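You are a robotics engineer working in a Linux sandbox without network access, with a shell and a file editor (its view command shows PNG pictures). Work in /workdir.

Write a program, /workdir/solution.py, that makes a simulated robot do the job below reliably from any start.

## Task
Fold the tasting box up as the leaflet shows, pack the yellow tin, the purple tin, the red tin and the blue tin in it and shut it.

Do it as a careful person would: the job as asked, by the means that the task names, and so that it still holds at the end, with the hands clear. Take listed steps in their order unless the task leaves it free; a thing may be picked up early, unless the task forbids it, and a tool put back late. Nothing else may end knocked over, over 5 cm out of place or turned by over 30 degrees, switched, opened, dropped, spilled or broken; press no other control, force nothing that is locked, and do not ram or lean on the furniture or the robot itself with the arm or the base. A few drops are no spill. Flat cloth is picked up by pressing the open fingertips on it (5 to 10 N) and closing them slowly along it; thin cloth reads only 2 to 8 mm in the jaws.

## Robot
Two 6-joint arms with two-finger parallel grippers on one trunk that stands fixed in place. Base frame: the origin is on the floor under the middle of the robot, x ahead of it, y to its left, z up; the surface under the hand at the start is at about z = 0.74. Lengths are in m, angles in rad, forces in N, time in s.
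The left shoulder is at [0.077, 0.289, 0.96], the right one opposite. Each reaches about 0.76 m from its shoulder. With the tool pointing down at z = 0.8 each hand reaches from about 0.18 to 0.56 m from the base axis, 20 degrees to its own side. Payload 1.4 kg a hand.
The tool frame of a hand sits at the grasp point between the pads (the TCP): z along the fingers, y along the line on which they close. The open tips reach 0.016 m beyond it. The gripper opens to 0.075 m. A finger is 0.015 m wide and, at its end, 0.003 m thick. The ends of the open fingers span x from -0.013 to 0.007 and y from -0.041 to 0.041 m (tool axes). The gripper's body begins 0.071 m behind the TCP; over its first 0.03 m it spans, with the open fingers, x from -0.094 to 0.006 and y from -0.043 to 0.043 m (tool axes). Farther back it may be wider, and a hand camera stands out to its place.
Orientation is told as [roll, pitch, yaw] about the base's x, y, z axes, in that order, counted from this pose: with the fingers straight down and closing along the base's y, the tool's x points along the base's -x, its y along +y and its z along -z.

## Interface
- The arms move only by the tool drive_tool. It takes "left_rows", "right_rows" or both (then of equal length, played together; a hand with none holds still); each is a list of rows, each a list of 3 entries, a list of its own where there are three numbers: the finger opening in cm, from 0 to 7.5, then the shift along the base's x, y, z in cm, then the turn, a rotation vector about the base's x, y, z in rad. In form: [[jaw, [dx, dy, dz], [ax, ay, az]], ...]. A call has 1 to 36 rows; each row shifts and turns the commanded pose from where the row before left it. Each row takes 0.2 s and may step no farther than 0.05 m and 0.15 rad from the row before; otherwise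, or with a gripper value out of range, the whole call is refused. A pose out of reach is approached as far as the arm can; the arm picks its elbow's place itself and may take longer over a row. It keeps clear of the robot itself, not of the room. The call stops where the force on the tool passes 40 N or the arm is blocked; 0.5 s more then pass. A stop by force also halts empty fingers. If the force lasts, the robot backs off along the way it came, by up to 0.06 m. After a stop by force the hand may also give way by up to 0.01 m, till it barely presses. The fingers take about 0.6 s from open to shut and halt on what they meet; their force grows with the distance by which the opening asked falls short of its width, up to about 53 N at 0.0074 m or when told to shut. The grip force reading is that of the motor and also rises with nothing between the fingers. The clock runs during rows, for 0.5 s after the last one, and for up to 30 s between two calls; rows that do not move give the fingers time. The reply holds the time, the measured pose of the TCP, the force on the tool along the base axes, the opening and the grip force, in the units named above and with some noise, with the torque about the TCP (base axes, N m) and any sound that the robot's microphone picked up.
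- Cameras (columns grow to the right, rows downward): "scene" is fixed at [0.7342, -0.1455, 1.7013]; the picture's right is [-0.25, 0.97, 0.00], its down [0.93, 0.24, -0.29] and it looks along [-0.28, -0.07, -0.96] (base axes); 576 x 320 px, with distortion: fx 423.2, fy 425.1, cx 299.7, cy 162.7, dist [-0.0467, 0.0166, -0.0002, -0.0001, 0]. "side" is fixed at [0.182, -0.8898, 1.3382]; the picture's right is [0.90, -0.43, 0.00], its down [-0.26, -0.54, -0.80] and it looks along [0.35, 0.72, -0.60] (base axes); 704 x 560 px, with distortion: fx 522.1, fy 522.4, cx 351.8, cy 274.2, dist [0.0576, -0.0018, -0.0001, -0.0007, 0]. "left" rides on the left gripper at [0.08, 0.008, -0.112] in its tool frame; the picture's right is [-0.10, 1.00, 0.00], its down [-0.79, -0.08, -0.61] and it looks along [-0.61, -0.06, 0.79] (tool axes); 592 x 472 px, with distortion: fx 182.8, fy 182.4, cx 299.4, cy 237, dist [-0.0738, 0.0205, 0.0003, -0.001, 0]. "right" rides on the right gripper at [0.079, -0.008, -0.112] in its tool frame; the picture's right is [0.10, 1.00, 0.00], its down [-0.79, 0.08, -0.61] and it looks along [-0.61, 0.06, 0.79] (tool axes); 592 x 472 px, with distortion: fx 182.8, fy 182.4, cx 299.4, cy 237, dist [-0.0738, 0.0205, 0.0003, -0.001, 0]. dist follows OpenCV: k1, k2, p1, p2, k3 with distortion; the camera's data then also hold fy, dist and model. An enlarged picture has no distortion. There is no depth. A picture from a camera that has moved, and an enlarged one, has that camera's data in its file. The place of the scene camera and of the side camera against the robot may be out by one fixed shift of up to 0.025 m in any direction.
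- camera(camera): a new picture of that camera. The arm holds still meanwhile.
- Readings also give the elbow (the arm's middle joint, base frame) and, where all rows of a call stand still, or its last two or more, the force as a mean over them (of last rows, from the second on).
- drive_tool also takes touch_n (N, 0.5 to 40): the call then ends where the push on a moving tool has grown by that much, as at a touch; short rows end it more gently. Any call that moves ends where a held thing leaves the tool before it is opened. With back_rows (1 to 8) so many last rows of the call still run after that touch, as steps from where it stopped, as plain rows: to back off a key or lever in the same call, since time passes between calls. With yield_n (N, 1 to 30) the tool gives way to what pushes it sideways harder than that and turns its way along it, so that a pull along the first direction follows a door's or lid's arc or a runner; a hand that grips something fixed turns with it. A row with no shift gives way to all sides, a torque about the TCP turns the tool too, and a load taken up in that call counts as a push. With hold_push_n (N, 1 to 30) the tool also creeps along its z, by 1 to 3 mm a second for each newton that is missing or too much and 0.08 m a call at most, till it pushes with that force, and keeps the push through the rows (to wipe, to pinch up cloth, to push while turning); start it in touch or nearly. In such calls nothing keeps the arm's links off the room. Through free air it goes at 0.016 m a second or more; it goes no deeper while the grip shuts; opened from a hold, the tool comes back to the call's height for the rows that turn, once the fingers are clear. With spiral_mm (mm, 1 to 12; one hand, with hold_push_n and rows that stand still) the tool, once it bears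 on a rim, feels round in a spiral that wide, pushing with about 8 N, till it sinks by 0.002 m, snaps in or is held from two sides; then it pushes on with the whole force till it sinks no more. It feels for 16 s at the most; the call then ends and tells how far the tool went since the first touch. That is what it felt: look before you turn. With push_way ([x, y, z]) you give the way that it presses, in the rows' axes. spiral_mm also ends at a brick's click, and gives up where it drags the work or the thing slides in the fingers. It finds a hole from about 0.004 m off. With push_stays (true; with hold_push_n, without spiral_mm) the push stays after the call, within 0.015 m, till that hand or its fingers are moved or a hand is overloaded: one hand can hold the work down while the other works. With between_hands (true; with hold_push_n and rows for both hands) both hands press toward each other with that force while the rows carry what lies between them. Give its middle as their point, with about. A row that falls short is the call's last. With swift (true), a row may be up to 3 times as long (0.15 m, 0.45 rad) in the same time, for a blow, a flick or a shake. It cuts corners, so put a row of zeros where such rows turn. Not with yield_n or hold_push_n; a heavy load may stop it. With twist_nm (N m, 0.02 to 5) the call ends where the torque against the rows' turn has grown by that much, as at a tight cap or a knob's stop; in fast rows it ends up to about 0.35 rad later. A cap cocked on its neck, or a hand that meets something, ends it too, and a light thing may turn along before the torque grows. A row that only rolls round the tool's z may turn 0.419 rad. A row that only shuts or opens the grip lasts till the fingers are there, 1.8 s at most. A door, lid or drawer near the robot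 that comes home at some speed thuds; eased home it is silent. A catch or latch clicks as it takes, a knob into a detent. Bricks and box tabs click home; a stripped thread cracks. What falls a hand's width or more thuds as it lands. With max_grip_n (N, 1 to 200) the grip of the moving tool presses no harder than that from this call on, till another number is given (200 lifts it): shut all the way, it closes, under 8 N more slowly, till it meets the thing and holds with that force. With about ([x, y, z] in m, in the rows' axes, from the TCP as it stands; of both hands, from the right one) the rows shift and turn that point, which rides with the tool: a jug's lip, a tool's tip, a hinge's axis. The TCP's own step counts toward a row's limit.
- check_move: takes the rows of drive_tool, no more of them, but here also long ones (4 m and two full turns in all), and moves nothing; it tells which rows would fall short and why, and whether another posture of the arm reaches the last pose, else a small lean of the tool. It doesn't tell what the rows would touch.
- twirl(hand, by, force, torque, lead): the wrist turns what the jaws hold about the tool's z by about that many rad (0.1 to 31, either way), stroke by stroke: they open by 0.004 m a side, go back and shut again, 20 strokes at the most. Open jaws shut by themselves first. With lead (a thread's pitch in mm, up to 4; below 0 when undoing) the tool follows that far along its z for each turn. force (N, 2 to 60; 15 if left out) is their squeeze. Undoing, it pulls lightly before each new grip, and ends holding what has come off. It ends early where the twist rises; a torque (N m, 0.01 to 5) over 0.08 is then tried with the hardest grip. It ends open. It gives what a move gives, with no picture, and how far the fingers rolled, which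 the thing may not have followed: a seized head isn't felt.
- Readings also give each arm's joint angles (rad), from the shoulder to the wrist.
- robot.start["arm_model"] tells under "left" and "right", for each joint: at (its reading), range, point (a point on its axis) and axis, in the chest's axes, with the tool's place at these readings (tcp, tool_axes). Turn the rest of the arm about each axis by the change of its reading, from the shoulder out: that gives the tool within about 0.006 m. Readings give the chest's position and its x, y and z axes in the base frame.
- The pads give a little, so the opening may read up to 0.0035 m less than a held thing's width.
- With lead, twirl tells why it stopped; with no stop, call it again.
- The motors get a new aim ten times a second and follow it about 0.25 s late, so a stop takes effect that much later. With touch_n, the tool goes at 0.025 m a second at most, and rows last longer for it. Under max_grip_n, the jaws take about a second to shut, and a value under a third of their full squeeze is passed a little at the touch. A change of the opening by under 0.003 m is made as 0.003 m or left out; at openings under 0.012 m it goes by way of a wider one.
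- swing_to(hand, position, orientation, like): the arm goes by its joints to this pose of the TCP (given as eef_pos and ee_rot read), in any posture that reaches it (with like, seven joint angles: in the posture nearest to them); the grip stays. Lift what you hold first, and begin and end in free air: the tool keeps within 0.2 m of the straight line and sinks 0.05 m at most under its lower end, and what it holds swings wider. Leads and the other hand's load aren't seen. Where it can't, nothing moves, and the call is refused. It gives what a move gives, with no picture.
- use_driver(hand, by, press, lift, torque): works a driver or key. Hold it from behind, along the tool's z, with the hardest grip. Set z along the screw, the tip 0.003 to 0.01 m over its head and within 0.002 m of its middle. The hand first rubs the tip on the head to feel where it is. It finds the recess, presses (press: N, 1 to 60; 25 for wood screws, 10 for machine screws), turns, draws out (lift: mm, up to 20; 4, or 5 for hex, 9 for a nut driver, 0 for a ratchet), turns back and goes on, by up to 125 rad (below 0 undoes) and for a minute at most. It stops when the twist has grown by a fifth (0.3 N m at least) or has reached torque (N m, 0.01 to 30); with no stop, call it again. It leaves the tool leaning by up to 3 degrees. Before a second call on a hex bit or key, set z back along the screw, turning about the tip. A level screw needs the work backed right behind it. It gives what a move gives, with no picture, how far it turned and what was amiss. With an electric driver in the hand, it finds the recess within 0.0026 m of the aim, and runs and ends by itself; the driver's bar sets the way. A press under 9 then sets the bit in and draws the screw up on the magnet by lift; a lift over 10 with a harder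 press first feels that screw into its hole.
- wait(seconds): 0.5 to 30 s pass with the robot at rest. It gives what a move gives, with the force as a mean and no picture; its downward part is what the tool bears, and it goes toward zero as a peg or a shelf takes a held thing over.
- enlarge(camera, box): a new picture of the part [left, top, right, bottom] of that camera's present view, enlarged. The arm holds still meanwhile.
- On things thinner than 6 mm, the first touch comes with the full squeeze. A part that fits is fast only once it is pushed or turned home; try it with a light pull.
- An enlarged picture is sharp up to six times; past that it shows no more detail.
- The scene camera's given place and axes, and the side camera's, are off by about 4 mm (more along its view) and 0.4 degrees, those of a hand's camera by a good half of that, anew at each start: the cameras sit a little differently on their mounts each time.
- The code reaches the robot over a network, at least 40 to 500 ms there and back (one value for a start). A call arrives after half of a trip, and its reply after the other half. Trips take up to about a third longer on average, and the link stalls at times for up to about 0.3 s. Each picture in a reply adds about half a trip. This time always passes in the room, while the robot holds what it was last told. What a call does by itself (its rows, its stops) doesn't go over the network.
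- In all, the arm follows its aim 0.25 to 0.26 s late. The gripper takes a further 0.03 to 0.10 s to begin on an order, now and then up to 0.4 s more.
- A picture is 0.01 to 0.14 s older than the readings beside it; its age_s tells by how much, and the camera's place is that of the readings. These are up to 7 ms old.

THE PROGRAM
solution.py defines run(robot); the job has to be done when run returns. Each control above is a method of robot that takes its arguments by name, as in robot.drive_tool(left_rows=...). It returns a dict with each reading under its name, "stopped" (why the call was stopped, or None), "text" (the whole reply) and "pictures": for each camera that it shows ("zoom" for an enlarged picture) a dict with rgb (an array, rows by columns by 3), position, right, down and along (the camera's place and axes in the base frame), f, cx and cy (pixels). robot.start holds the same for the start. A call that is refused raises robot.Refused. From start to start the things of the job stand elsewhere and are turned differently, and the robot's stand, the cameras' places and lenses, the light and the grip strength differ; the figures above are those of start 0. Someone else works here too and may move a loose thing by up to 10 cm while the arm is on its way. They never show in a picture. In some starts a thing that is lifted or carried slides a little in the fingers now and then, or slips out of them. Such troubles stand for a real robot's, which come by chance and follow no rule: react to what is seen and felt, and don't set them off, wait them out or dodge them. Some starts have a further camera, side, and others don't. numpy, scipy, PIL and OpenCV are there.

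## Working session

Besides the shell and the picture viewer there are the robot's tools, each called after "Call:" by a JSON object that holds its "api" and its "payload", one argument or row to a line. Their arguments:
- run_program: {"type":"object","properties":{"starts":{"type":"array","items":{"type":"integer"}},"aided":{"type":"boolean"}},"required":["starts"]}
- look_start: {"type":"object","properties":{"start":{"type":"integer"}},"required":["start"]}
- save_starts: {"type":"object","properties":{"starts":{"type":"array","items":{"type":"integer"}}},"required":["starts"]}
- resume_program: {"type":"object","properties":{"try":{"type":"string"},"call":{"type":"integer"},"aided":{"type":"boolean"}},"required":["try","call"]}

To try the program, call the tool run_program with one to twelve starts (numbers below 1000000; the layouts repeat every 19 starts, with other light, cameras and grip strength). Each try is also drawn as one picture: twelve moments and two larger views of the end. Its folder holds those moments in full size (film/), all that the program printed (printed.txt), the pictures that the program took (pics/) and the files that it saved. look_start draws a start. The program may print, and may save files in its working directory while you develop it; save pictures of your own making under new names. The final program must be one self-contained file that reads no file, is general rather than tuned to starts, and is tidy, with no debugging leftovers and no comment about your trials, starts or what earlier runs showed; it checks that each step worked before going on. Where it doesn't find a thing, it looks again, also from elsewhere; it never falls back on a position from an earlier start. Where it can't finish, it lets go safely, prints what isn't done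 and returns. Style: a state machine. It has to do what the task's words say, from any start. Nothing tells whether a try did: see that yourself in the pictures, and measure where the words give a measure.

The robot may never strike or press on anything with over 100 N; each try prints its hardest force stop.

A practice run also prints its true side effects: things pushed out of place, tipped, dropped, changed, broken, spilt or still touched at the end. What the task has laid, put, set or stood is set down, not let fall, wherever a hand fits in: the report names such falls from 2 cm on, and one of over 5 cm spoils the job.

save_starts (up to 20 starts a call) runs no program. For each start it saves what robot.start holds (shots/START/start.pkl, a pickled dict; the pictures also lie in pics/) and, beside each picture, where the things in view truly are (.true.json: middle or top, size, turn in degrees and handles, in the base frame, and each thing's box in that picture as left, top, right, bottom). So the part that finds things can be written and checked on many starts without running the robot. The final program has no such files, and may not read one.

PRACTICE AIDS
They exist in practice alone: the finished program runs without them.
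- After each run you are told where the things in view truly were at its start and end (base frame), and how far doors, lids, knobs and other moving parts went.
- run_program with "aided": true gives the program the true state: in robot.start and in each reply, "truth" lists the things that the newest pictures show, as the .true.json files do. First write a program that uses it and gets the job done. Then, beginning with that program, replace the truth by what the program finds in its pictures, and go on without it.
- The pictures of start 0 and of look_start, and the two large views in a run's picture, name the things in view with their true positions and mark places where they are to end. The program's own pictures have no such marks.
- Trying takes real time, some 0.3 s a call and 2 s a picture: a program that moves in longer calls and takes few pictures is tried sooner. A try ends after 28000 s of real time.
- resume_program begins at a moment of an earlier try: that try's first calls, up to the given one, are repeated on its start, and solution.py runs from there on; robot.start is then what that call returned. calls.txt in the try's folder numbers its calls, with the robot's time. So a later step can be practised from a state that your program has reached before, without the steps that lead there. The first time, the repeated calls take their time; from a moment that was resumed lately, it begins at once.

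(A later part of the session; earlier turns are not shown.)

Call:
{"api": "run_program", "payload": {
  "starts": [1,2,3,8,16,12],
  "aided": true
}}

```text
start 1: the program ran to its end; ended at 183 s after 84 calls; force stops 0; side effects: none; picture: runs/064_start1/film.png
truly, at the start (base frame, m): tasting box middle [0.32, -0.215, 0.741], turned 174.0 degrees; tin middle [0.437, 0.036, 0.756], turned 125.0 degrees; tasting box inside top [0.32, -0.217, 0.743], turned 174.0 degrees; tin middle [0.279, 0.09, 0.756], turned 108.0 degrees; tin middle [0.319, 0.164, 0.756], turned -100.0 degrees; tin middle [0.484, 0.142, 0.756], turned -179.0 degrees; tasting box front wall middle [0.332, -0.109, 0.741], turned to -0.0 degrees (shut 90.0, open 0.0); tasting box left side middle [0.426, -0.227, 0.741], turned to -0.0 degrees (shut 90.0, open 0.0); tasting box wall top middle [0.335, -0.081, 0.741], turned to -0.0 degrees (shut 90.0, open 0.0); tasting box left front ear middle [0.438, -0.12, 0.741], turned to -0.0 degrees (shut 90.0, open 0.0); tasting box inner wall middle [0.338, -0.053, 0.741], turned to 0.0 degrees (shut 90.0, open 0.0); tasting box right side middle [0.214, -0.203, 0.741], turned to -0.0 degrees (shut 90.0, open 0.0); tasting box back wall middle [0.309, -0.321, 0.741], turned to -0.0 degrees (shut 90.0, open 0.0); tasting box right front ear middle [0.226, -0.096, 0.741], turned to -0.0 degrees (shut 90.0, open 0.0); tasting box left back ear middle [0.414, -0.332, 0.741], turned to 0.0 degrees (shut 90.0, open 0.0); tasting box right back ear middle [0.203, -0.309, 0.741], turned to 0.0 degrees (shut 90.0, open 0.0)
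truly, at the end (base frame, m): tasting box middle [0.353, -0.076, 0.742], turned 179.0 degrees; tin middle [0.545, 0.055, 0.756], turned 133.0 degrees; tasting box inside top [0.353, -0.078, 0.743], turned 179.0 degrees; tin middle [0.223, 0.152, 0.756], turned 111.0 degrees; tin middle [0.319, 0.164, 0.756], turned -100.0 degrees; tin middle [0.484, 0.142, 0.756], turned -179.0 degrees; tasting box lid flap middle [0.349, -0.381, 0.742], turned to 0.0 degrees (shut 90.0, open 0.0); tasting box right lid wing middle [0.254, -0.286, 0.742], turned to 0.1 degrees (shut 90.0, open 0.0); tasting box lid middle [0.35, -0.284, 0.741], turned to -0.0 degrees (shut 90.0, open 0.0); tasting box left lid wing middle [0.447, -0.288, 0.742], turned to 0.0 degrees (shut 90.0, open 0.0); tasting box inner wall middle [0.354, 0.087, 0.742], turned to 0.1 degrees (shut 90.0, open 0.0); tasting box back wall middle [0.352, -0.183, 0.741], turned to -0.0 degrees (shut 90.0, open 0.0); tasting box right back ear middle [0.245, -0.181, 0.742], turned to 0.0 degrees (shut 90.0, open 0.0); tasting box wall top middle [0.354, 0.059, 0.742], turned to 0.1 degrees (shut 90.0, open 0.0); tasting box right front ear middle [0.247, 0.033, 0.742], turned to 0.0 degrees (shut 90.0, open 0.0); tasting box front wall middle [0.354, 0.031, 0.742], turned to 0.0 degrees (shut 90.0, open 0.0)
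truly, parts that move: tasting box front wall turns from 90 (shut) to 0 (open) degrees: -0 at the start, -0 to -0 on the way, 0 at the end; tasting box left side turns from 90 (shut) to 0 (open) degrees: -0 at the start, -0 to -0 on the way, 0 at the end; tasting box wall top turns from 90 (shut) to 0 (open) degrees: -0 at the start, -0.1 to 0.1 on the way, 0.1 at the end; tasting box left front ear turns from 90 (shut) to 0 (open) degrees: -0 at the start, -0 to -0 on the way, 0 at the end; tasting box inner wall turns from 90 (shut) to 0 (open) degrees: 0 at the start, 0 to 0.1 on the way, 0.1 at the end; tasting box right side turns from 90 (shut) to 0 (open) degrees: -0 at the start, -0 to -0 on the way, 0 at the end; tasting box back wall turns from 90 (shut) to 0 (open) degrees: -0 at the start, -0 to -0 on the way, -0 at the end; tasting box right front ear turns from 90 (shut) to 0 (open) degrees: -0 at the start, -0 to -0 on the way, 0 at the end
TROUBLE right_side t103 ['land', 'go', 'go']: the right hand fell short
TROUBLE right_side t137 ['land', 'go', 'go']: the right hand fell short
TROUBLE right_side t171 ['land', 'go', 'go']: the right hand fell short
END RIGHT_SIDE t181 real 239 cpu 65 looks 24

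start 2: the program ran to its end; ended at 144 s after 59 calls; force stops 0; side effects: none; picture: runs/064_start2/film.png
truly, at the start (base frame, m): tasting box middle [0.26, -0.112, 0.741], turned 168.0 degrees; tin middle [0.197, 0.199, 0.756], turned 34.0 degrees; tasting box inside top [0.259, -0.114, 0.743], turned 168.0 degrees; tin middle [0.385, 0.149, 0.756], turned 64.0 degrees; tin middle [0.493, 0.134, 0.756], turned -61.0 degrees; tin middle [0.192, 0.298, 0.756], turned -169.0 degrees; tasting box front wall middle [0.282, -0.008, 0.741], turned to -0.0 degrees (shut 90.0, open 0.0); tasting box wall top middle [0.288, 0.02, 0.741], turned to -0.0 degrees (shut 90.0, open 0.0); tasting box right side middle [0.155, -0.09, 0.741], turned to -0.0 degrees (shut 90.0, open 0.0); tasting box right front ear middle [0.178, 0.015, 0.741], turned to -0.0 degrees (shut 90.0, open 0.0); tasting box left side middle [0.364, -0.135, 0.741], turned to -0.0 degrees (shut 90.0, open 0.0); tasting box inner wall middle [0.294, 0.047, 0.741], turned to -0.0 degrees (shut 90.0, open 0.0); tasting box left front ear middle [0.386, -0.03, 0.741], turned to -0.0 degrees (shut 90.0, open 0.0); tasting box back wall middle [0.237, -0.217, 0.741], turned to -0.0 degrees (shut 90.0, open 0.0); tasting box right back ear middle [0.133, -0.194, 0.741], turned to 0.0 degrees (shut 90.0, open 0.0); tasting box left back ear middle [0.341, -0.239, 0.741], turned to 0.0 degrees (shut 90.0, open 0.0)
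truly, at the end (base frame, m): tasting box middle [0.261, -0.107, 0.742], turned 168.0 degrees; tin middle [0.197, 0.199, 0.756], turned 34.0 degrees; tasting box inside top [0.261, -0.109, 0.743], turned 168.0 degrees; tin middle [0.296, 0.226, 0.756], turned 72.0 degrees; tin middle [0.493, 0.134, 0.756], turned -61.0 degrees; tin middle [0.192, 0.298, 0.756], turned -169.0 degrees; tasting box lid flap middle [0.197, -0.406, 0.741], turned to 0.0 degrees (shut 90.0, open 0.0); tasting box left lid wing middle [0.311, -0.334, 0.742], turned to 0.0 degrees (shut 90.0, open 0.0); tasting box lid middle [0.217, -0.311, 0.741], turned to 0.0 degrees (shut 90.0, open 0.0); tasting box left back ear middle [0.343, -0.234, 0.742], turned to 0.0 degrees (shut 90.0, open 0.0); tasting box right lid wing middle [0.122, -0.294, 0.742], turned to 0.0 degrees (shut 90.0, open 0.0); tasting box back wall middle [0.239, -0.212, 0.742], turned to -0.0 degrees (shut 90.0, open 0.0); tasting box inner wall middle [0.295, 0.052, 0.742], turned to -0.0 degrees (shut 90.0, open 0.0); tasting box wall top middle [0.289, 0.025, 0.742], turned to 0.2 degrees (shut 90.0, open 0.0); tasting box right front ear middle [0.179, 0.02, 0.742], turned to 0.0 degrees (shut 90.0, open 0.0); tasting box right back ear middle [0.135, -0.189, 0.742], turned to 0.0 degrees (shut 90.0, open 0.0)
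truly, parts that move: tasting box front wall turns from 90 (shut) to 0 (open) degrees: -0 at the start, -0 to -0 on the way, -0 at the end; tasting box wall top turns from 90 (shut) to 0 (open) degrees: -0 at the start, -0 to 0.2 on the way, 0.2 at the end; tasting box right side turns from 90 (shut) to 0 (open) degrees: -0 at the start, -0 to -0 on the way, 0 at the end; tasting box right front ear turns from 90 (shut) to 0 (open) degrees: -0 at the start, -0 to -0 on the way, 0 at the end; tasting box left side turns from 90 (shut) to 0 (open) degrees: -0 at the start, -0 to -0 on the way, 0 at the end; tasting box inner wall turns from 90 (shut) to 0 (open) degrees: -0 at the start, -0 to -0 on the way, -0 at the end; tasting box left front ear turns from 90 (shut) to 0 (open) degrees: -0 at the start, -0 to -0 on the way, 0 at the end; tasting box back wall turns from 90 (shut) to 0 (open) degrees: -0 at the start, -0 to -0 on the way, -0 at the end
TROUBLE right_side t52 ['make_room', 'drag', 'go']: the right hand fell short
TROUBLE right_side t90 ['make_room', 'drag', 'go']: the right hand fell short
TROUBLE right_side t129 ['make_room', 'drag', 'go']: the right hand fell short
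END RIGHT_SIDE t142 real 209 cpu 63 looks 17

start 3: the program ran to its end; ended at 196 s after 85 calls; force stops 0; side effects: none; picture: runs/064_start3/film.png
truly, at the start (base frame, m): tasting box middle [0.309, -0.119, 0.741], turned -153.0 degrees; tin middle [0.437, 0.159, 0.756], turned -172.0 degrees; tasting box inside top [0.31, -0.121, 0.743], turned -153.0 degrees; tin middle [0.352, 0.241, 0.756], turned -99.0 degrees; tin middle [0.224, 0.164, 0.756], turned -91.0 degrees; tin middle [0.228, 0.276, 0.756], turned -106.0 degrees; tasting box front wall middle [0.261, -0.024, 0.741], turned to -0.0 degrees (shut 90.0, open 0.0); tasting box wall top middle [0.248, 0.001, 0.741], turned to -0.0 degrees (shut 90.0, open 0.0); tasting box right front ear middle [0.165, -0.071, 0.741], turned to -0.0 degrees (shut 90.0, open 0.0); tasting box right side middle [0.214, -0.167, 0.741], turned to -0.0 degrees (shut 90.0, open 0.0); tasting box inner wall middle [0.235, 0.026, 0.741], turned to 0.0 degrees (shut 90.0, open 0.0); tasting box left front ear middle [0.355, 0.025, 0.741], turned to -0.0 degrees (shut 90.0, open 0.0); tasting box left side middle [0.404, -0.071, 0.741], turned to -0.0 degrees (shut 90.0, open 0.0); tasting box back wall middle [0.357, -0.214, 0.741], turned to -0.0 degrees (shut 90.0, open 0.0); tasting box right back ear middle [0.262, -0.262, 0.741], turned to 0.0 degrees (shut 90.0, open 0.0); tasting box left back ear middle [0.452, -0.166, 0.741], turned to 0.0 degrees (shut 90.0, open 0.0)
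truly, at the end (base frame, m): tasting box middle [0.348, -0.116, 0.742], turned -176.0 degrees; tin middle [0.513, 0.155, 0.756], turned -159.0 degrees; tasting box inside top [0.348, -0.118, 0.743], turned -176.0 degrees; tin middle [0.352, 0.241, 0.756], turned -99.0 degrees; tin middle [0.224, 0.164, 0.756], turned -91.0 degrees; tin middle [0.228, 0.276, 0.756], turned -106.0 degrees; tasting box lid flap middle [0.369, -0.421, 0.742], turned to 0.0 degrees (shut 90.0, open 0.0); tasting box right lid wing middle [0.266, -0.334, 0.742], turned to 0.1 degrees (shut 90.0, open 0.0); tasting box lid middle [0.362, -0.324, 0.741], turned to 0.0 degrees (shut 90.0, open 0.0); tasting box left lid wing middle [0.458, -0.321, 0.742], turned to 0.1 degrees (shut 90.0, open 0.0); tasting box right back ear middle [0.249, -0.229, 0.742], turned to 0.0 degrees (shut 90.0, open 0.0); tasting box back wall middle [0.355, -0.223, 0.742], turned to -0.0 degrees (shut 90.0, open 0.0); tasting box inner wall middle [0.337, 0.047, 0.742], turned to -0.0 degrees (shut 90.0, open 0.0); tasting box left back ear middle [0.461, -0.215, 0.742], turned to 0.0 degrees (shut 90.0, open 0.0); tasting box wall top middle [0.339, 0.019, 0.742], turned to 0.1 degrees (shut 90.0, open 0.0); tasting box right front ear middle [0.234, -0.016, 0.742], turned to 0.0 degrees (shut 90.0, open 0.0)
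truly, parts that move: tasting box front wall turns from 90 (shut) to 0 (open) degrees: -0 at the start, -0 to -0 on the way, -0 at the end; tasting box wall top turns from 90 (shut) to 0 (open) degrees: -0 at the start, -0 to 0.1 on the way, 0.1 at the end; tasting box right front ear turns from 90 (shut) to 0 (open) degrees: -0 at the start, -0 to -0 on the way, 0 at the end; tasting box right side turns from 90 (shut) to 0 (open) degrees: -0 at the start, -0 to -0 on the way, 0 at the end; tasting box inner wall turns from 90 (shut) to 0 (open) degrees: 0 at the start, 0 to 0 on the way, -0 at the end; tasting box left front ear turns from 90 (shut) to 0 (open) degrees: -0 at the start, -0 to -0 on the way, 0 at the end; tasting box left side turns from 90 (shut) to 0 (open) degrees: -0 at the start, -0 to -0 on the way, 0 at the end; tasting box back wall turns from 90 (shut) to 0 (open) degrees: -0 at the start, -0.1 to -0 on the way, -0 at the end
TROUBLE right_side t90 ['meet_edge', 'go', 'go']: the right hand fell short
TROUBLE right_side t146 ['land', 'go', 'go']: the right hand fell short
TROUBLE right_side t183 ['land', 'go', 'go']: the right hand fell short
END RIGHT_SIDE t194 real 246 cpu 65 looks 23

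start 8: the program crashed; ended at 584 s after 266 calls; force stops 0; side effects: tin red is still touched; picture: runs/064_start8/film.png
truly, at the start (base frame, m): tasting box middle [0.496, -0.223, 0.741], turned 164.0 degrees; tin middle [0.383, 0.092, 0.756], turned -69.0 degrees; tasting box inside top [0.496, -0.224, 0.743], turned 164.0 degrees; tin middle [0.372, 0.196, 0.756], turned -14.0 degrees; tin middle [0.468, 0.054, 0.756], turned -77.0 degrees; tin middle [0.576, 0.051, 0.756], turned 11.0 degrees; tasting box right front ear middle [0.423, -0.09, 0.741], turned to -0.0 degrees (shut 90.0, open 0.0); tasting box right side middle [0.393, -0.194, 0.741], turned to -0.0 degrees (shut 90.0, open 0.0); tasting box right back ear middle [0.365, -0.296, 0.741], turned to 0.0 degrees (shut 90.0, open 0.0); tasting box front wall middle [0.525, -0.12, 0.741], turned to -0.0 degrees (shut 90.0, open 0.0); tasting box wall top middle [0.533, -0.092, 0.741], turned to -0.0 degrees (shut 90.0, open 0.0); tasting box inner wall middle [0.54, -0.065, 0.741], turned to 0.0 degrees (shut 90.0, open 0.0); tasting box back wall middle [0.467, -0.325, 0.741], turned to -0.0 degrees (shut 90.0, open 0.0); tasting box right lid wing middle [0.346, -0.4, 0.741], turned to 0.0 degrees (shut 90.0, open 0.0); tasting box left front ear middle [0.628, -0.148, 0.741], turned to -0.0 degrees (shut 90.0, open 0.0); tasting box left side middle [0.599, -0.251, 0.741], turned to -0.0 degrees (shut 90.0, open 0.0)
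truly, at the end (base frame, m): tasting box middle [0.482, 0.136, 0.741], turned -172.0 degrees; tin middle [0.518, 0.106, 0.759], turned -65.0 degrees; tasting box inside top [0.483, 0.135, 0.743], turned -172.0 degrees; tin middle [0.454, 0.088, 0.759], turned 44.0 degrees; tin middle [0.532, 0.195, 0.807], turned -148.0 degrees; tin middle [0.6, 0.071, 0.756], turned -30.0 degrees; tasting box left front ear middle [0.523, 0.222, 0.767], turned to 89.6 degrees (shut 90.0, open 0.0); tasting box wall top middle [0.471, 0.214, 0.792], turned to 87.9 degrees (shut 90.0, open 0.0); tasting box left side middle [0.563, 0.148, 0.767], turned to 89.0 degrees (shut 90.0, open 0.0); tasting box inner wall middle [0.472, 0.21, 0.767], turned to 91.3 degrees (shut 90.0, open 0.0); tasting box front wall middle [0.471, 0.217, 0.767], turned to 89.4 degrees (shut 90.0, open 0.0); tasting box right front ear middle [0.419, 0.207, 0.766], turned to 89.6 degrees (shut 90.0, open 0.0); tasting box left back ear middle [0.547, 0.064, 0.767], turned to 83.9 degrees (shut 90.0, open 0.0); tasting box right side middle [0.402, 0.125, 0.767], turned to 90.0 degrees (shut 90.0, open 0.0); tasting box right back ear middle [0.441, 0.049, 0.766], turned to 84.1 degrees (shut 90.0, open 0.0); tasting box back wall middle [0.498, 0.031, 0.741], turned to 0.0 degrees (shut 90.0, open 0.0)
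truly, parts that move: tasting box right front ear turns from 90 (shut) to 0 (open) degrees: -0 at the start, -77 to 146.2 on the way, 89.6 at the end; tasting box right side turns from 90 (shut) to 0 (open) degrees: -0 at the start, -0 to 160.6 on the way, 90 at the end; tasting box right back ear turns from 90 (shut) to 0 (open) degrees: 0 at the start, -77 to 146.3 on the way, 84.1 at the end; tasting box front wall turns from 90 (shut) to 0 (open) degrees: -0 at the start, -0.1 to 90 on the way, 89.4 at the end; tasting box wall top turns from 90 (shut) to 0 (open) degrees: -0 at the start, -0 to 97 on the way, 87.9 at the end; tasting box inner wall turns from 90 (shut) to 0 (open) degrees: 0 at the start, 0 to 109.7 on the way, 91.3 at the end; tasting box back wall turns from 90 (shut) to 0 (open) degrees: -0 at the start, -0.2 to -0 on the way, 0 at the end; tasting box right lid wing turns from 90 (shut) to 0 (open) degrees: 0 at the start, 0 to 0 on the way, 0 at the end
TROUBLE pack t582 ['park', 'carry', 'see']: the box is not in sight
Traceback (most recent call last):
  File "solution.py", line 1967, in run
    self.state = getattr(self, self.state.name.lower())()
                 ~~~~~~~~~~~~~~~~~~~~~~~~~~~~~~~~~~~~~~^^
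  File "solution.py", line 2263, in _state
    try: return f(self)
                ~^^^^^^
  File "solution.py", line 2087, in pack
    self.park(colour, self.needed_room("front wall"))
    ~~~~~~~~~^^^^^^^^^^^^^^^^^^^^^^^^^^^^^^^^^^^^^^^^
  File "solution.py", line 1460, in park
    self.carry(colour, lambda: places[best[1]], 0.048)
    ~~~~~~~~~~^^^^^^^^^^^^^^^^^^^^^^^^^^^^^^^^^^^^^^^^
  File "solution.py", line 1424, in carry
    self.see(left, 0.03)
    ~~~~~~~~^^^^^^^^^^^^
  File "solution.py", line 1250, in see
    raise Trouble("the box is not in sight")
<run_path>.Trouble: the box is not in sight

During handling of the above exception, another exception occurred:

Traceback (most recent call last):
  File "solution.py", line 2279, in run
    try: globals().get('experiment', Job.run)(job)
         ~~~~~~~~~~~~~~~~~~~~~~~~~~~~~~~~~~~~^^^^^
  File "solution.py", line 1970, in run
    self.let_go()
    ~~~~~~~~~~~^^
  File "solution.py", line 1315, in let_go
    if self.held:
       ^^^^^^^^^
ValueError: The truth value of an array with more than one element is ambiguous. Use a.any() or a.all()

start 16: the program ran to its end; ended at 169 s after 75 calls; force stops 0; side effects: none; picture: runs/064_start16/film.png
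truly, at the start (base frame, m): tasting box middle [0.265, 0.007, 0.741], turned -165.0 degrees; tin middle [0.43, 0.084, 0.756], turned -1.0 degrees; tasting box inside top [0.266, 0.006, 0.743], turned -165.0 degrees; tin middle [0.203, 0.244, 0.756], turned -67.0 degrees; tin middle [0.445, 0.335, 0.756], turned 142.0 degrees; tin middle [0.411, 0.244, 0.756], turned -55.0 degrees; tasting box lid flap middle [0.346, -0.287, 0.741], turned to 0.0 degrees (shut 90.0, open 0.0); tasting box right lid wing middle [0.229, -0.222, 0.741], turned to 0.0 degrees (shut 90.0, open 0.0); tasting box lid middle [0.321, -0.194, 0.741], turned to 0.0 degrees (shut 90.0, open 0.0); tasting box inner wall middle [0.222, 0.165, 0.741], turned to 0.0 degrees (shut 90.0, open 0.0); tasting box left lid wing middle [0.414, -0.171, 0.741], turned to 0.0 degrees (shut 90.0, open 0.0); tasting box wall top middle [0.23, 0.138, 0.741], turned to -0.0 degrees (shut 90.0, open 0.0); tasting box left front ear middle [0.34, 0.139, 0.741], turned to -0.0 degrees (shut 90.0, open 0.0); tasting box front wall middle [0.237, 0.11, 0.741], turned to -0.0 degrees (shut 90.0, open 0.0); tasting box right back ear middle [0.191, -0.123, 0.741], turned to 0.0 degrees (shut 90.0, open 0.0); tasting box back wall middle [0.294, -0.096, 0.741], turned to -0.0 degrees (shut 90.0, open 0.0)
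truly, at the end (base frame, m): tasting box middle [0.352, -0.068, 0.742], turned -177.0 degrees; tin middle [0.486, 0.133, 0.756], turned 9.0 degrees; tasting box inside top [0.353, -0.069, 0.743], turned -177.0 degrees; tin middle [0.203, 0.244, 0.756], turned -67.0 degrees; tin middle [0.445, 0.335, 0.756], turned 142.0 degrees; tin middle [0.411, 0.244, 0.756], turned -55.0 degrees; tasting box lid flap middle [0.37, -0.372, 0.742], turned to 0.0 degrees (shut 90.0, open 0.0); tasting box right lid wing middle [0.269, -0.284, 0.742], turned to 0.0 degrees (shut 90.0, open 0.0); tasting box lid middle [0.364, -0.276, 0.741], turned to 0.0 degrees (shut 90.0, open 0.0); tasting box inner wall middle [0.343, 0.095, 0.742], turned to 0.0 degrees (shut 90.0, open 0.0); tasting box left lid wing middle [0.461, -0.273, 0.742], turned to 0.0 degrees (shut 90.0, open 0.0); tasting box wall top middle [0.345, 0.067, 0.742], turned to 0.1 degrees (shut 90.0, open 0.0); tasting box right back ear middle [0.252, -0.18, 0.742], turned to 0.0 degrees (shut 90.0, open 0.0); tasting box right front ear middle [0.24, 0.034, 0.742], turned to 0.0 degrees (shut 90.0, open 0.0); tasting box back wall middle [0.359, -0.174, 0.742], turned to -0.0 degrees (shut 90.0, open 0.0); tasting box front wall middle [0.346, 0.039, 0.742], turned to -0.0 degrees (shut 90.0, open 0.0)
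truly, parts that move: tasting box lid flap turns from 90 (shut) to 0 (open) degrees: 0 at the start, 0 to 0 on the way, 0 at the end; tasting box right lid wing turns from 90 (shut) to 0 (open) degrees: 0 at the start, 0 to 0 on the way, 0 at the end; tasting box lid turns from 90 (shut) to 0 (open) degrees: 0 at the start, 0 to 0 on the way, 0 at the end; tasting box inner wall turns from 90 (shut) to 0 (open) degrees: 0 at the start, 0 to 0 on the way, 0 at the end; tasting box left lid wing turns from 90 (shut) to 0 (open) degrees: 0 at the start, 0 to 0 on the way, 0 at the end; tasting box wall top turns from 90 (shut) to 0 (open) degrees: -0 at the start, -0 to 0.1 on the way, 0.1 at the end; tasting box left front ear turns from 90 (shut) to 0 (open) degrees: -0 at the start, -0 to -0 on the way, 0 at the end; tasting box front wall turns from 90 (shut) to 0 (open) degrees: -0 at the start, -0 to -0 on the way, -0 at the end
TROUBLE right_side t88 ['land', 'go', 'go']: the right hand fell short
TROUBLE right_side t122 ['land', 'go', 'go']: the right hand fell short
TROUBLE right_side t158 ['land', 'go', 'go']: the right hand fell short
END RIGHT_SIDE t168 real 217 cpu 64 looks 22

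start 12: the program ran to its end; ended at 912 s after 368 calls; force stops 0; side effects: none; picture: runs/064_start12/film.png
truly, at the start (base frame, m): tasting box middle [0.383, -0.058, 0.741], turned 157.0 degrees; tin middle [0.345, 0.318, 0.756], turned -159.0 degrees; tasting box inside top [0.383, -0.06, 0.743], turned 157.0 degrees; tin middle [0.384, 0.212, 0.756], turned 2.0 degrees; tin middle [0.61, 0.313, 0.756], turned -79.0 degrees; tin middle [0.518, 0.345, 0.756], turned -120.0 degrees; tasting box right side middle [0.285, -0.017, 0.741], turned to -0.0 degrees (shut 90.0, open 0.0); tasting box right front ear middle [0.326, 0.082, 0.741], turned to -0.0 degrees (shut 90.0, open 0.0); tasting box right back ear middle [0.244, -0.116, 0.741], turned to 0.0 degrees (shut 90.0, open 0.0); tasting box front wall middle [0.424, 0.04, 0.741], turned to -0.0 degrees (shut 90.0, open 0.0); tasting box back wall middle [0.343, -0.157, 0.741], turned to -0.0 degrees (shut 90.0, open 0.0); tasting box wall top middle [0.435, 0.067, 0.741], turned to -0.0 degrees (shut 90.0, open 0.0); tasting box inner wall middle [0.446, 0.092, 0.741], turned to -0.0 degrees (shut 90.0, open 0.0); tasting box right lid wing middle [0.213, -0.217, 0.741], turned to 0.0 degrees (shut 90.0, open 0.0); tasting box left side middle [0.482, -0.099, 0.741], turned to -0.0 degrees (shut 90.0, open 0.0); tasting box lid middle [0.304, -0.251, 0.741], turned to -0.0 degrees (shut 90.0, open 0.0)
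truly, at the end (base frame, m): tasting box middle [0.402, 0.09, 0.742], turned 174.0 degrees; tin middle [0.43, 0.052, 0.759], turned 155.0 degrees; tasting box inside top [0.402, 0.088, 0.743], turned 174.0 degrees; tin middle [0.367, 0.061, 0.759], turned 31.0 degrees; tin middle [0.437, 0.116, 0.759], turned -37.0 degrees; tin middle [0.373, 0.121, 0.759], turned 174.0 degrees; tasting box right front ear middle [0.358, 0.173, 0.767], turned to 89.6 degrees (shut 90.0, open 0.0); tasting box wall top middle [0.41, 0.168, 0.791], turned to 94.9 degrees (shut 90.0, open 0.0); tasting box front wall middle [0.41, 0.171, 0.767], turned to 89.5 degrees (shut 90.0, open 0.0); tasting box inner wall middle [0.41, 0.164, 0.766], turned to 84.3 degrees (shut 90.0, open 0.0); tasting box lid flap middle [0.409, 0.16, 0.764], turned to 84.8 degrees (shut 90.0, open 0.0); tasting box right side middle [0.321, 0.098, 0.767], turned to 89.8 degrees (shut 90.0, open 0.0); tasting box right lid wing middle [0.324, 0.093, 0.769], turned to 88.3 degrees (shut 90.0, open 0.0); tasting box left front ear middle [0.462, 0.162, 0.767], turned to 89.6 degrees (shut 90.0, open 0.0); tasting box lid middle [0.401, 0.083, 0.788], turned to 94.9 degrees (shut 90.0, open 0.0); tasting box right back ear middle [0.341, 0.017, 0.767], turned to 89.4 degrees (shut 90.0, open 0.0)
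truly, parts that move: tasting box right side turns from 90 (shut) to 0 (open) degrees: -0 at the start, -0 to 160.4 on the way, 89.8 at the end; tasting box right front ear turns from 90 (shut) to 0 (open) degrees: -0 at the start, -76.9 to 146.2 on the way, 89.6 at the end; tasting box right back ear turns from 90 (shut) to 0 (open) degrees: 0 at the start, -76.8 to 146.2 on the way, 89.4 at the end; tasting box front wall turns from 90 (shut) to 0 (open) degrees: -0 at the start, -0.1 to 90.6 on the way, 89.5 at the end; tasting box back wall turns from 90 (shut) to 0 (open) degrees: -0 at the start, -0.2 to 90.5 on the way, 87.6 at the end; tasting box wall top turns from 90 (shut) to 0 (open) degrees: -0 at the start, -0 to 97.3 on the way, 94.9 at the end; tasting box inner wall turns from 90 (shut) to 0 (open) degrees: -0 at the start, -0 to 109.3 on the way, 84.3 at the end; tasting box right lid wing turns from 90 (shut) to 0 (open) degrees: 0 at the start, 0 to 153.6 on the way, 88.3 at the end
TROUBLE shut t780 ['shut', 'tuck_in', 'see']: the box has moved
The box is folded, packed and shut.
END DONE t912 real 1150 cpu 50 looks 68
```

```bash
cd /workdir; cat src/d_see.py
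```

```text
# ---------------------------------------------------------------- seeing

def sample(image, pixels):
    pixels = np.asarray(pixels, np.float32)
    flat = pixels.reshape(len(pixels), -1, 2)
    values = cv2.remap(image, flat[..., 0], flat[..., 1], cv2.INTER_LINEAR, borderMode=cv2.BORDER_REPLICATE)
    return values.reshape(pixels.shape[:-1] + image.shape[2:])


class View:
    """A picture with its camera."""

    def __init__(self, picture):
        self.rgb = cv2.GaussianBlur(picture["rgb"].astype(np.float32), (0, 0), 0.7)
        self.eye = np.array(picture["position"], float)
        axes = np.column_stack([picture["right"], picture["down"], picture["along"]])
        self.axes = Rotation.from_matrix(axes).as_matrix()
        self.focal = np.array([picture["f"], picture.get("fy", picture["f"])])
        self.middle = np.array([picture["cx"], picture["cy"]])
        self.lens = np.array(picture.get("dist", np.zeros(5)), float)
        self.size = np.array(self.rgb.shape[1::-1])
        self.blocked = np.zeros(self.rgb.shape[:2], np.uint8)
        self.light = np.log(self.rgb.mean(axis=2) + 8)

    def balance(self, grey):
        """grey is the table's colour; what is redder than that is warm."""
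        self.even = (self.rgb * (grey[0] / grey)).astype(np.float32)
        red, blue = self.even[..., 0], self.even[..., 2]
        self.warm = red - blue
        self.warmth = self.warm / (red + blue + 16)

    def ground(self, pixels, height=TABLE):
        """The points at this height that the pixels show."""
        flat = cv2.undistortPoints(((pixels - self.middle) / self.focal).reshape(-1, 1, 2), np.eye(3), self.lens)[:, 0]
        rays = np.c_[flat, np.ones(len(flat))] @ self.axes.T
        return self.eye + rays * (height - self.eye[2]) / np.minimum(rays[:, 2:], -0.05)

    def card(self):
        """How much like card each pixel is, from 0 to 1."""
        return np.clip((self.warmth - 0.11) / 0.07, 0, 1) * np.clip((0.36 - self.warmth) / 0.07, 0, 1)

    def project(self, points, eye=None, axes=None):
        local = (points - (self.eye if eye is None else eye)) @ (self.axes if axes is None else axes)
        flat = local[..., :2] / np.maximum(local[..., 2:], 0.25 * np.linalg.norm(local, axis=-1, keepdims=True))
        x, y = flat[..., 0], flat[..., 1]
        k1, k2, p1, p2 = self.lens[:4]
        r2 = x * x + y * y
        scale = 1 + k1 * r2 + k2 * r2 * r2
        bent = np.stack([x * scale + 2 * p1 * x * y + p2 * (r2 + 2 * x * x), y * scale + p1 * (r2 + 2 * y * y) + 2 * p2 * x * y], -1)
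        return bent * self.focal + self.middle

    def block(self, balls, spare=2.0):
        """Marks the pixels that these balls hide."""
        for ball in balls:
            local = (ball[:3] - self.eye) @ self.axes
            far = np.linalg.norm(local)
            if far < ball[3] + 0.02 or local[2] < 0.1 * far:
                continue
            a = unit(np.cross(ball[:3] - self.eye, self.axes[:, 0] + 0.37 * self.axes[:, 1]))
            b = unit(np.cross(ball[:3] - self.eye, a))
            angles = np.arange(12) * np.pi / 6
            ring = ball[:3] + (ball[3] + spare * MM) * (np.outer(np.cos(angles), a) + np.outer(np.sin(angles), b))
            cv2.fillConvexPoly(self.blocked, np.round(self.project(ring)).astype(np.int32), 1)

    def block_trunk(self):
        """Marks the pixels that the beam in front of the robot hides."""
        for y in np.arange(-0.42, 0.41, 0.04):
            for x in (0.02, 0.08):
                corners = np.array([(x + a, y + b, z) for a in (0, 0.062) for b in (0, 0.04) for z in (0.78, 0.842)])
                if (((corners - self.eye) @ self.axes[:, 2]) > 0.02).all():
                    cv2.fillConvexPoly(self.blocked, cv2.convexHull(np.round(self.project(corners)).astype(np.int32)), 1)

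    def shows(self, pixels, border=4):
        inside = ((pixels > border) & (pixels < self.size - 1 - border)).all(axis=-1)
        return inside & (sample(self.blocked, pixels) == 0)


class Rims:
    """The points of the card's rims that a view should show, and the way out of the card at each."""

    def __init__(self, view, box, names):
        frames, parts = box.frames(), []
        for index, panel in enumerate(PANELS):
            if panel.name in names:
                R, t = frames[panel.name]
                look = (view.eye - t) @ R - panel.rim
                face = -np.sign(np.sum(look * panel.rim_normals, axis=1)) * np.sign(look[:, 2])
                flat = panel.rim + np.outer(face * CARD / 2, Z)
                points = flat @ R.T + t
                beyond = np.cross(np.cross(Z, panel.rim_normals), look)
                beyond *= np.sign(np.sum(beyond * (panel.rim_normals + np.outer(face, Z)), axis=1))[:, None]
                beyond = beyond / np.linalg.norm(beyond, axis=1, keepdims=True) @ R.T
                parts.append((np.full(len(flat), index), points, np.cross(Z, panel.rim_normals) @ R.T, beyond,
                              np.abs(look[:, 2])))
        panel, points, along, beyond, over = (np.concatenate(part) for part in zip(*parts))
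        pixels = view.project(points)
        tangent = view.project(points + MM * along) - pixels
        scale = np.linalg.norm(tangent, axis=1)
        normal = tangent[:, ::-1] * [1, -1] / (scale[:, None] + 1e-9)
        normal *= np.sign(np.sum(normal * (view.project(points + MM * beyond) - pixels), axis=1))[:, None]
        far = np.linalg.norm(points - view.eye, axis=1)
        probe = np.maximum(2.5 * MM, 2 * far / view.focal[0])[:, None]
        own, behind = np.split(box.hit(view.eye, np.vstack([points, points + probe * beyond])), 2)
        keep = view.shows(pixels) & (own > 1 - 6 * MM / far) & (behind > 1 + np.maximum(9 * MM / far, 6 * MM / (over + 1e-6)))
        self.panel, self.points, self.pixels, self.normal = panel[keep], points[keep], pixels[keep], normal[keep]
        self.outline = np.isinf(behind[keep])
        self.weight = np.minimum(1.0, scale[keep] * 5 / 3)

    def slopes(self, view, box):
        """How far (pixels) each point moves across its rim with the camera's place and turn, the box's, and each fold."""
        pull = np.column_stack([np.sum((view.project(self.points + 1e-5 * way) - self.pixels) * self.normal, axis=1) / 1e-5
                                for way in np.eye(3)])
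        columns = [-pull, -np.cross(self.points - view.eye, pull), pull[:, :2], np.cross(self.points - box.centre, pull)[:, 2:]]
        frames = box.frames()
        for index, panel in enumerate(PANELS):
            R, t = frames[panel.name]
            swing = np.cross(self.points - R @ panel.crease - t, pull) @ R @ np.cross(panel.out, Z)
            columns.append((swing * CARRIES[index, self.panel])[:, None])
        return np.hstack(columns)

    def contrast(self, view, reach):
        """How much like a rim (about 1 for a clear one) the picture is at each step of a pixel across each point."""
        steps = np.arange(-reach - 1, reach + 2)
        across = self.pixels[:, None] + steps[:, None] * self.normal[:, None]
        pixels = across[:, :, None] + np.array([-1.5, 0, 1.5])[:, None] * (self.normal[:, ::-1] * [1, -1])[:, None, None]
        warm, light = sample(view.warm, pixels).mean(axis=2), sample(view.light, pixels).mean(axis=2)
        cooler = (warm[:, :-2] - warm[:, 2:]) / (0.25 * np.exp(light[:, :-2]))
        shade = (light[:, 2:] - light[:, :-2]) / 0.12
        shade = np.maximum(shade, -0.5 * shade)
        shown = view.shows(across[:, 1:-1])
        on_grey = self.outline & ((warm / np.exp(light))[:, -2:].min(axis=1) < 0.2)
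        return np.where(on_grey[:, None], cooler, np.where(self.outline[:, None], np.maximum(cooler, 0.5 * shade), shade)) * shown

    def search(self, view, reach):
        """The offset (pixels) of the rim found across each point, and how far to trust it."""
        contrast = self.contrast(view, reach + 1)
        left, mid, right = contrast[:, :-2], contrast[:, 1:-1], contrast[:, 2:]
        steps = np.arange(-reach, reach + 1)
        merit = np.minimum(mid, 0.8) * (mid >= left) * (mid >= right) * (np.minimum(left, right) != 0) * np.exp(-0.5 * (steps / reach) ** 2)
        row, best = np.arange(len(merit)), merit.argmax(axis=1)
        left, mid, right = left[row, best], mid[row, best], right[row, best]
        offset = steps[best] + np.clip(0.5 * (right - left) / np.maximum(2 * mid - left - right, 1e-6), -0.5, 0.5)
        trust = np.clip((mid - 0.15) / 0.35, 0, 1) * (merit[row, best] > 0) * np.where(self.outline, 1.0, 0.4)
        return offset, trust * self.weight


def fit_box(view, box, prior, names, reaches):
    """Moves the camera, the box and its folds until the rims of the named panels lie on those in the picture.

    prior is the covariance of the camera's place and turn, the box's place and yaw, and the folds. Gives the box, the
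    change, its covariance, and how much of the outline was found and should have been.
    """
    spread, start, view = np.linalg.cholesky(prior), box, copy.copy(view)
    eye, axes, x = view.eye, view.axes, np.zeros(len(prior))
    for reach in reaches:
        rims = Rims(view, box, names)
        if rims.outline.sum() < 15:
            return start, np.zeros(len(prior)), prior, 0.0, 1.0
        offset, trust = rims.search(view, reach)
        slope, step = rims.slopes(view, box) @ spread, np.zeros(len(x))
        for width in (reach, reach / 2, reach / 3, reach / 4, reach / 4):
            weight = trust / (1 + ((offset - slope @ step) / max(width, 0.8)) ** 2) ** 2 / (0.7 + 0.25 * reach) ** 2
            system = slope.T @ (slope * weight[:, None]) + np.eye(len(x))
            step = np.linalg.solve(system, slope.T @ (weight * offset) - x)
        x = x + step
        change = spread @ x
        view.eye, view.axes = eye + change[:3], turn(change[3:6]) @ axes
        box = Box(*(start.centre[:2] + change[6:8]), start.yaw + change[8],
                  {panel.name: start.folds[panel.name] + d for panel, d in zip(PANELS, change[9:])})
    found = (np.abs(offset - slope @ step) < 1.3) & (trust > 0.1)
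    DEBUG[:] = (rims, offset, trust, found, view)  # DEV
    weight = rims.weight * rims.outline
    return box, change, spread @ np.linalg.solve(system, spread.T), weight @ found, weight.sum()


DEBUG = []  # DEV
def scan_fold(view, box, name, angles, names):
    """For each angle of a crease, how well the rims of the named panels are borne out by the picture."""
    scores = []
    for angle in angles:
        rims = Rims(view, box.folded({name: angle}), names)
        contrast = rims.contrast(view, 2) * [0.6, 0.9, 1, 0.9, 0.6] if len(rims.panel) else np.zeros((0, 1))
        scores.append(rims.weight @ (np.clip(contrast.max(axis=1), 0, 1) - np.where(rims.outline, 0.45, 0.3)))
    return np.array(scores)


def search_box(view, box, shifts, yaws):
    """The place among these shifts and turns of the box where it covers most card and has least card around it."""
    frames = box.frames()
    inside = np.vstack([(0.8 * p.rim[::4] + 0.2 * p.corners.mean(axis=0)) @ frames[p.name][0].T + frames[p.name][1] for p in PANELS])
    grid = np.stack(np.meshgrid(np.arange(-380, 240, 18.0), np.arange(-190, 191, 18.0), [0.0]), -1).reshape(-1, 3)
    ground = box.centre + grid @ frames[None][0].T * MM
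    covered = np.isfinite(box.hit(view.eye, ground))
    apart = np.linalg.norm(ground[:, None] - ground[covered], axis=2).min(axis=1)
    around = ground[(apart > 10 * MM) & (apart < 38 * MM)]
    points = np.vstack([inside, around]) - box.centre
    signs = np.r_[np.full(len(inside), 1 / len(inside)), np.full(len(around), -1 / len(around))]
    card = cv2.GaussianBlur(np.where(view.blocked > 0, 0, view.card() - 0.5).astype(np.float32), (0, 0), 2)
    card[[0, -1]] = card[:, [0, -1]] = 0
    best = (-np.inf, box)
    for yaw in yaws:
        scores = sample(card, view.project(points @ turn(yaw * Z).T + box.centre + shifts[:, None])) @ signs
        if scores.max() > best[0]:
            best = (scores.max(), box.place(*(box.centre + shifts[scores.argmax()])[:2], box.yaw + yaw))
    return best[1]


def square_grid(half, step):
    steps = np.arange(-half, half + step / 2, step)
    return np.stack(np.meshgrid(steps, steps, [0.0]), -1).reshape(-1, 3)


TINS = {"yellow": (43, 7, 0.48), "purple": (283, 22, 0.2), "red": (6, 11, 0.38), "blue": (219, 18, 0.25)}
TIN_RADIUS, TIN_HEIGHT = 0.024, 0.033
RING = np.array([heading(angle) for angle in np.arange(24) * np.pi / 12])


def find_tin(view, colour, floor=TABLE):
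    """Where the foot of a tin stands and how much of its outline bears that out, from 0 to 1."""
    hue, spread, least = TINS[colour]
    hsv = cv2.cvtColor(view.even, cv2.COLOR_RGB2HSV)
    mask = (np.abs(wrap((hsv[..., 0] - hue) * DEG)) < spread * DEG) & (hsv[..., 1] > least) & (hsv[..., 1] * hsv[..., 2] > 10)
    _, labels, stats, middles = cv2.connectedComponentsWithStats(mask.astype(np.uint8))
    coloured = np.argwhere((labels > 0) & (stats[labels, cv2.CC_STAT_AREA] > 4))[:, ::-1]
    shape, best = np.vstack([0.023 * RING, 0.023 * RING + 0.025 * Z, 0.022 * RING + TIN_HEIGHT * Z]), (None, 0.0)
    for label in 1 + np.argsort(-stats[1:, cv2.CC_STAT_AREA])[:5]:
        first = view.ground(middles[label], floor + TIN_HEIGHT / 2)[0] - TIN_HEIGHT / 2 * Z
        size = np.sqrt(cv2.contourArea(cv2.convexHull(view.project(first + shape).astype(np.float32))))
        pixels = coloured[np.linalg.norm(coloured - middles[label], axis=1) < 1.1 * size]
        if not max(15, 0.25 * size ** 2) < len(pixels) < 1.6 * size ** 2 or not 0.1 < first[0] < 0.85 or abs(first[1]) > 0.6:
            continue
        ends = pixels[(pixels @ RING[:, :2].T).argmax(axis=0)]
        shown, reach = view.shows(ends + 2 * RING[:, :2], 1), np.sum(ends * RING[:, :2], axis=1) + 0.3

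        def misses(shift):
            return ((view.project(first + shape + [*shift, 0]) @ RING[:, :2].T).max(axis=0) - reach) * shown / (1.2 + 0.05 * size)

        fit = least_squares(misses, [0, 0], loss="soft_l1", x_scale=0.01)
        share = np.mean(shown & (np.abs(fit.fun) < 1))
        if share > best[1]:
            best = (first + [*fit.x, 0], share)
    return best


FINGER_OUTLINE = np.array([(-43, 0, -40), (-20.5, 0, -5), (-5, 0, 14.3), (6.5, 0, 14.3), (6.5, 2.66, 14.3), (8, 6.55, -14.4),
                           (8, 19.3, -45)]) * MM


def camera_slip(view, pose, gap):
    """How far (tool axes) a hand's camera sits from its given place, by the outline of the fingers in its picture."""
    edges, counts = np.diff(FINGER_OUTLINE, axis=0), [8, 7, 4, 2, 8, 10]
    half = np.vstack([a + np.outer((np.arange(n) + 0.5) / n, e) for a, e, n in zip(FINGER_OUTLINE, edges, counts)]) + gap / 2 * Y
    ways = np.repeat(edges, counts, axis=0) / 20
    points = pose.p + np.vstack([half, half * [1, -1, 1]]) @ pose.R.T
    ways = np.vstack([ways, ways * [-1, 1, -1]]) @ pose.R.T
    slip, rows = np.zeros(3), np.arange(len(points))
    for reach in (9, 6, 3, 2):
        pixels = view.project(points - slip)
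        normal = (view.project(points - slip + ways) - pixels)[:, ::-1] * [1, -1]
        normal *= np.sign(normal[0] @ (view.project(pose.p) - pixels[0])) / np.linalg.norm(normal, axis=1, keepdims=True)
        steps = np.arange(-reach - 2, reach + 3)
        profile = sample(view.rgb.mean(axis=2), pixels[:, None] + steps[:, None] * normal[:, None])
        rise = profile[:, 2:] - profile[:, :-2]
        best = rise[:, 1:-1].argmax(axis=1) + 1
        left, mid, right = rise[rows, best - 1], rise[rows, best], rise[rows, best + 1]
        found = pixels + (steps[best + 1] + np.clip(0.5 * (right - left) / np.maximum(2 * mid - left - right, 1e-6), -0.5, 0.5))[:, None] * normal
        trust = np.clip((mid - 5) / 10, 0, 1)
        slip = least_squares(lambda s: np.r_[2 * trust * np.sum((view.project(points - s) - found) * normal, axis=1), s / 0.004],
                             slip, loss="cauchy", x_scale=MM).x
    return slip @ pose.R


class Belief:
    """Where the box is, how it is folded and how far the arms and the scene camera are off, with the covariance."""

    BOX, FOLDS, SCENE = slice(0, 3), slice(3, 3 + len(PANELS)), slice(20, 26)
    LASTING, PASSING = {"left": slice(26, 32), "right": slice(32, 38)}, {"left": slice(38, 44), "right": slice(44, 50)}
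    PASSING_SPREAD = np.array([0.15, 0.2, 0.25, 0.45, 0.45, 0.3]) * DEG

    def __init__(self):
        lasting = np.array([0.5, 0.7, 0.9, 1.8, 1.8, 2.5]) * DEG
        self.box, self.errors, self.found, self.share = Box(0.38, -0.1, 90 * DEG), np.zeros(50), 0.0, 0.0
        self.spread = np.diag(np.r_[np.ones(3), [0.1 * DEG] * len(PANELS), [0.013] * 3, [0.3 * DEG] * 3, lasting, lasting,
                                    np.tile(self.PASSING_SPREAD, 2)] ** 2)

    def offset(self, arm):
        return self.errors[self.LASTING[arm.name]] + self.errors[self.PASSING[arm.name]]

    def forget(self, part, spread):
        self.spread[part, :] = self.spread[:, part] = 0
        self.spread[part, part] = np.diag(np.square(spread))

    def moved(self, shift=0.003, yaw=1 * DEG, to=None):
        """The box may have moved by about this much, from where it was or from the place given."""
        self.box = self.box if to is None else self.box.place(*to)
        self.spread[self.BOX, self.BOX] += np.diag(np.square([shift, shift, yaw]))

    def expect(self, name, angle, doubt):
        """A crease should now stand at about this angle (degrees)."""
        index = 3 + NAMES.index(name)
        self.box = self.box.folded({name: angle * DEG})
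        self.forget(slice(index, index + 1), [doubt * DEG])

    def doubt(self, name):
        index = 3 + NAMES.index(name)
        return np.sqrt(self.spread[index, index])

    def placed(self, view):
        """The view with its camera where it is believed to be."""
        view = copy.copy(view)
        if view.arm:
            hand = view.arm.pose(view.joints + self.offset(view.arm))
            view.eye, view.axes = hand.p + hand.R @ view.mount[0], hand.R @ view.mount[1]
        else:
            view.eye, view.axes = view.mount[0] + self.errors[20:23], turn(self.errors[23:26]) @ view.mount[1]
        return view

    def fit(self, view, names, reaches):
        """Learns from the rims of the named panels in a view."""
        view, link = self.placed(view), np.zeros((26, len(self.errors)))
        link[6:, :20] = np.eye(20)
        if view.arm:
            link[:6, self.LASTING[view.arm.name]] = link[:6, self.PASSING[view.arm.name]] = view.arm.rates(view.joints, view.eye)
        else:
            link[:6, self.SCENE] = np.eye(6)
        prior = link @ self.spread @ link.T + np.diag(np.r_[[0.2 * MM] * 3, [0.1 * DEG] * 3, [1e-5] * 20] ** 2)
        self.box, change, spread, self.found, due = fit_box(view, self.box, prior, names, reaches)
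        gain = np.linalg.solve(prior, link @ self.spread).T
        self.errors += gain @ change
        self.spread -= gain @ (prior - spread) @ gain.T
        self.spread = (self.spread + self.spread.T) / 2
        self.share = self.found / due

    def after(self, view):
        """The belief after a view: first the panels whose folds are known are fitted, then the others are sought."""
        unknown = [name for name in NAMES if self.doubt(name) > 6 * DEG]
        known = [name for name in NAMES if not any(name in carried_by(each) for each in unknown)]
        first = copy.deepcopy(self)
        first.fit(view, known, (14, 9, 5, 3, 2))
        if not unknown:
            return first
        placed = first.placed(view)
        for name in unknown:
            loose = {each for other in unknown[unknown.index(name) + 1:] for each in carried_by(other)}
            steps = np.arange(-50 if "ear" in name else 0, 136, 2.5) * DEG - self.box.folds[name]
            scores = scan_fold(placed, first.box, name, self.box.folds[name] + steps, set(carried_by(name)) - loose)
            scores -= np.log(1 + (steps / self.doubt(name)) ** 2)
            best = scores.argmax()
            likely = np.exp(0.7 * (scores - scores[best]))
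            doubt = np.sqrt(np.average((steps - steps[best]) ** 2, weights=likely))
            first.box = first.box.folded({name: self.box.folds[name] + steps[best]})
            first.expect(name, first.box.folds[name] / DEG, max(4, doubt / DEG))
        first.moved(0.001, 0.3 * DEG)
        first.fit(view, NAMES, (4, 3, 2))
        return first


class Eyes:
    """Takes pictures and keeps the belief."""

    def __init__(self, body):
        self.body, self.belief, self.mounts, self.greys = body, Belief(), {}, {}
        self.tins, self.seen = {}, None

    @property
    def box(self):
        return self.belief.box

    def picture(self, camera):
        return self.body.robot.camera(camera=camera)["pictures"][camera]

    def view(self, arm=None):
        """A new picture of a hand's camera or the scene camera, with the arms masked."""
        name = arm.name if arm else "scene"
        view = View(self.picture(name))
        view.arm, view.mount = arm, (view.eye, view.axes)
        if arm:
            read = arm.read
            if name not in self.mounts:
                self.mounts[name] = ((view.eye - read.p) @ read.R + camera_slip(view, read, arm.gap), read.R.T @ view.axes)
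            view.mount, view.joints = self.mounts[name], arm.joints(arm.now) - arm.offset
            self.belief.spread[Belief.PASSING[name], Belief.PASSING[name]] += np.diag(Belief.PASSING_SPREAD ** 2)
        view = self.belief.placed(view)
        for other in self.body.arms:
            view.block(other.balls(other.now, other.gap), 2 if other is arm else 10)
        view.block_trunk()
        pixels = view.project(square_grid(0.3, 0.01) * [0.55, 1, 0] + [0.42, -0.05, TABLE])
        colours = sample(view.rgb, pixels)[view.shows(pixels)] + 1
        if len(colours) > (800 if name in self.greys else 50):
            ranked = colours[np.argsort(colours[:, 0] / colours[:, 2])]
            self.greys[name] = np.median(ranked[len(ranked) // 10:len(ranked) // 5], axis=0)
        view.balance(self.greys.get(name, np.array([1.15, 1.08, 1.0])))
        return view

    def spot_tins(self, view, colours, least=0.5):
        """Notes where a view shows these tins; gives those that it does show."""
        found = {colour: find_tin(view, colour) for colour in colours}
        found = {colour: place for colour, (place, share) in found.items() if share >= least}
        self.tins.update(found)
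        return found

    def follow_tins(self):
        """Notes the tins that the newest look shows well away from where they were."""
        for colour, known in list(self.tins.items()):
            place, share = find_tin(self.seen, colour)
            if share >= 0.6 and np.linalg.norm(place - known) > 0.03:
                self.tins[colour] = place

    def look(self, arm=None, far=0.12, turned=30 * DEG):
        """Looks at the box, and seeks it that far around if it is not where it should be; tells whether it was found."""
        whole = self.view(arm)
        view = copy.copy(whole)
        view.blocked = whole.blocked.copy()
        view.block([np.r_[place + TIN_HEIGHT / 2 * Z, 0.029] for place in self.tins.values()], 3)
        self.belief.moved(0.002, 0.6 * DEG)
        best = self.belief.after(view)
        if best.share < 0.8:
            place = search_box(view, self.box, square_grid(far, far / 15), np.linspace(-turned, turned, 17))
            if np.linalg.norm(place.centre - best.box.centre) > 0.008 or abs(place.yaw - best.box.yaw) > 4 * DEG:
                other = copy.deepcopy(self.belief)
                other.box = place
                other.forget(Belief.BOX, [0.02, 0.02, 6 * DEG])
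                best = max(best, other.after(view), key=lambda belief: belief.found * belief.share)
        self.share = best.share
        if best.share > 0.5:
            self.belief = best
            for each in self.body.arms:
                each.correct(best.offset(each))
        self.seen = self.belief.placed(whole)
        return best.share > 0.5
```

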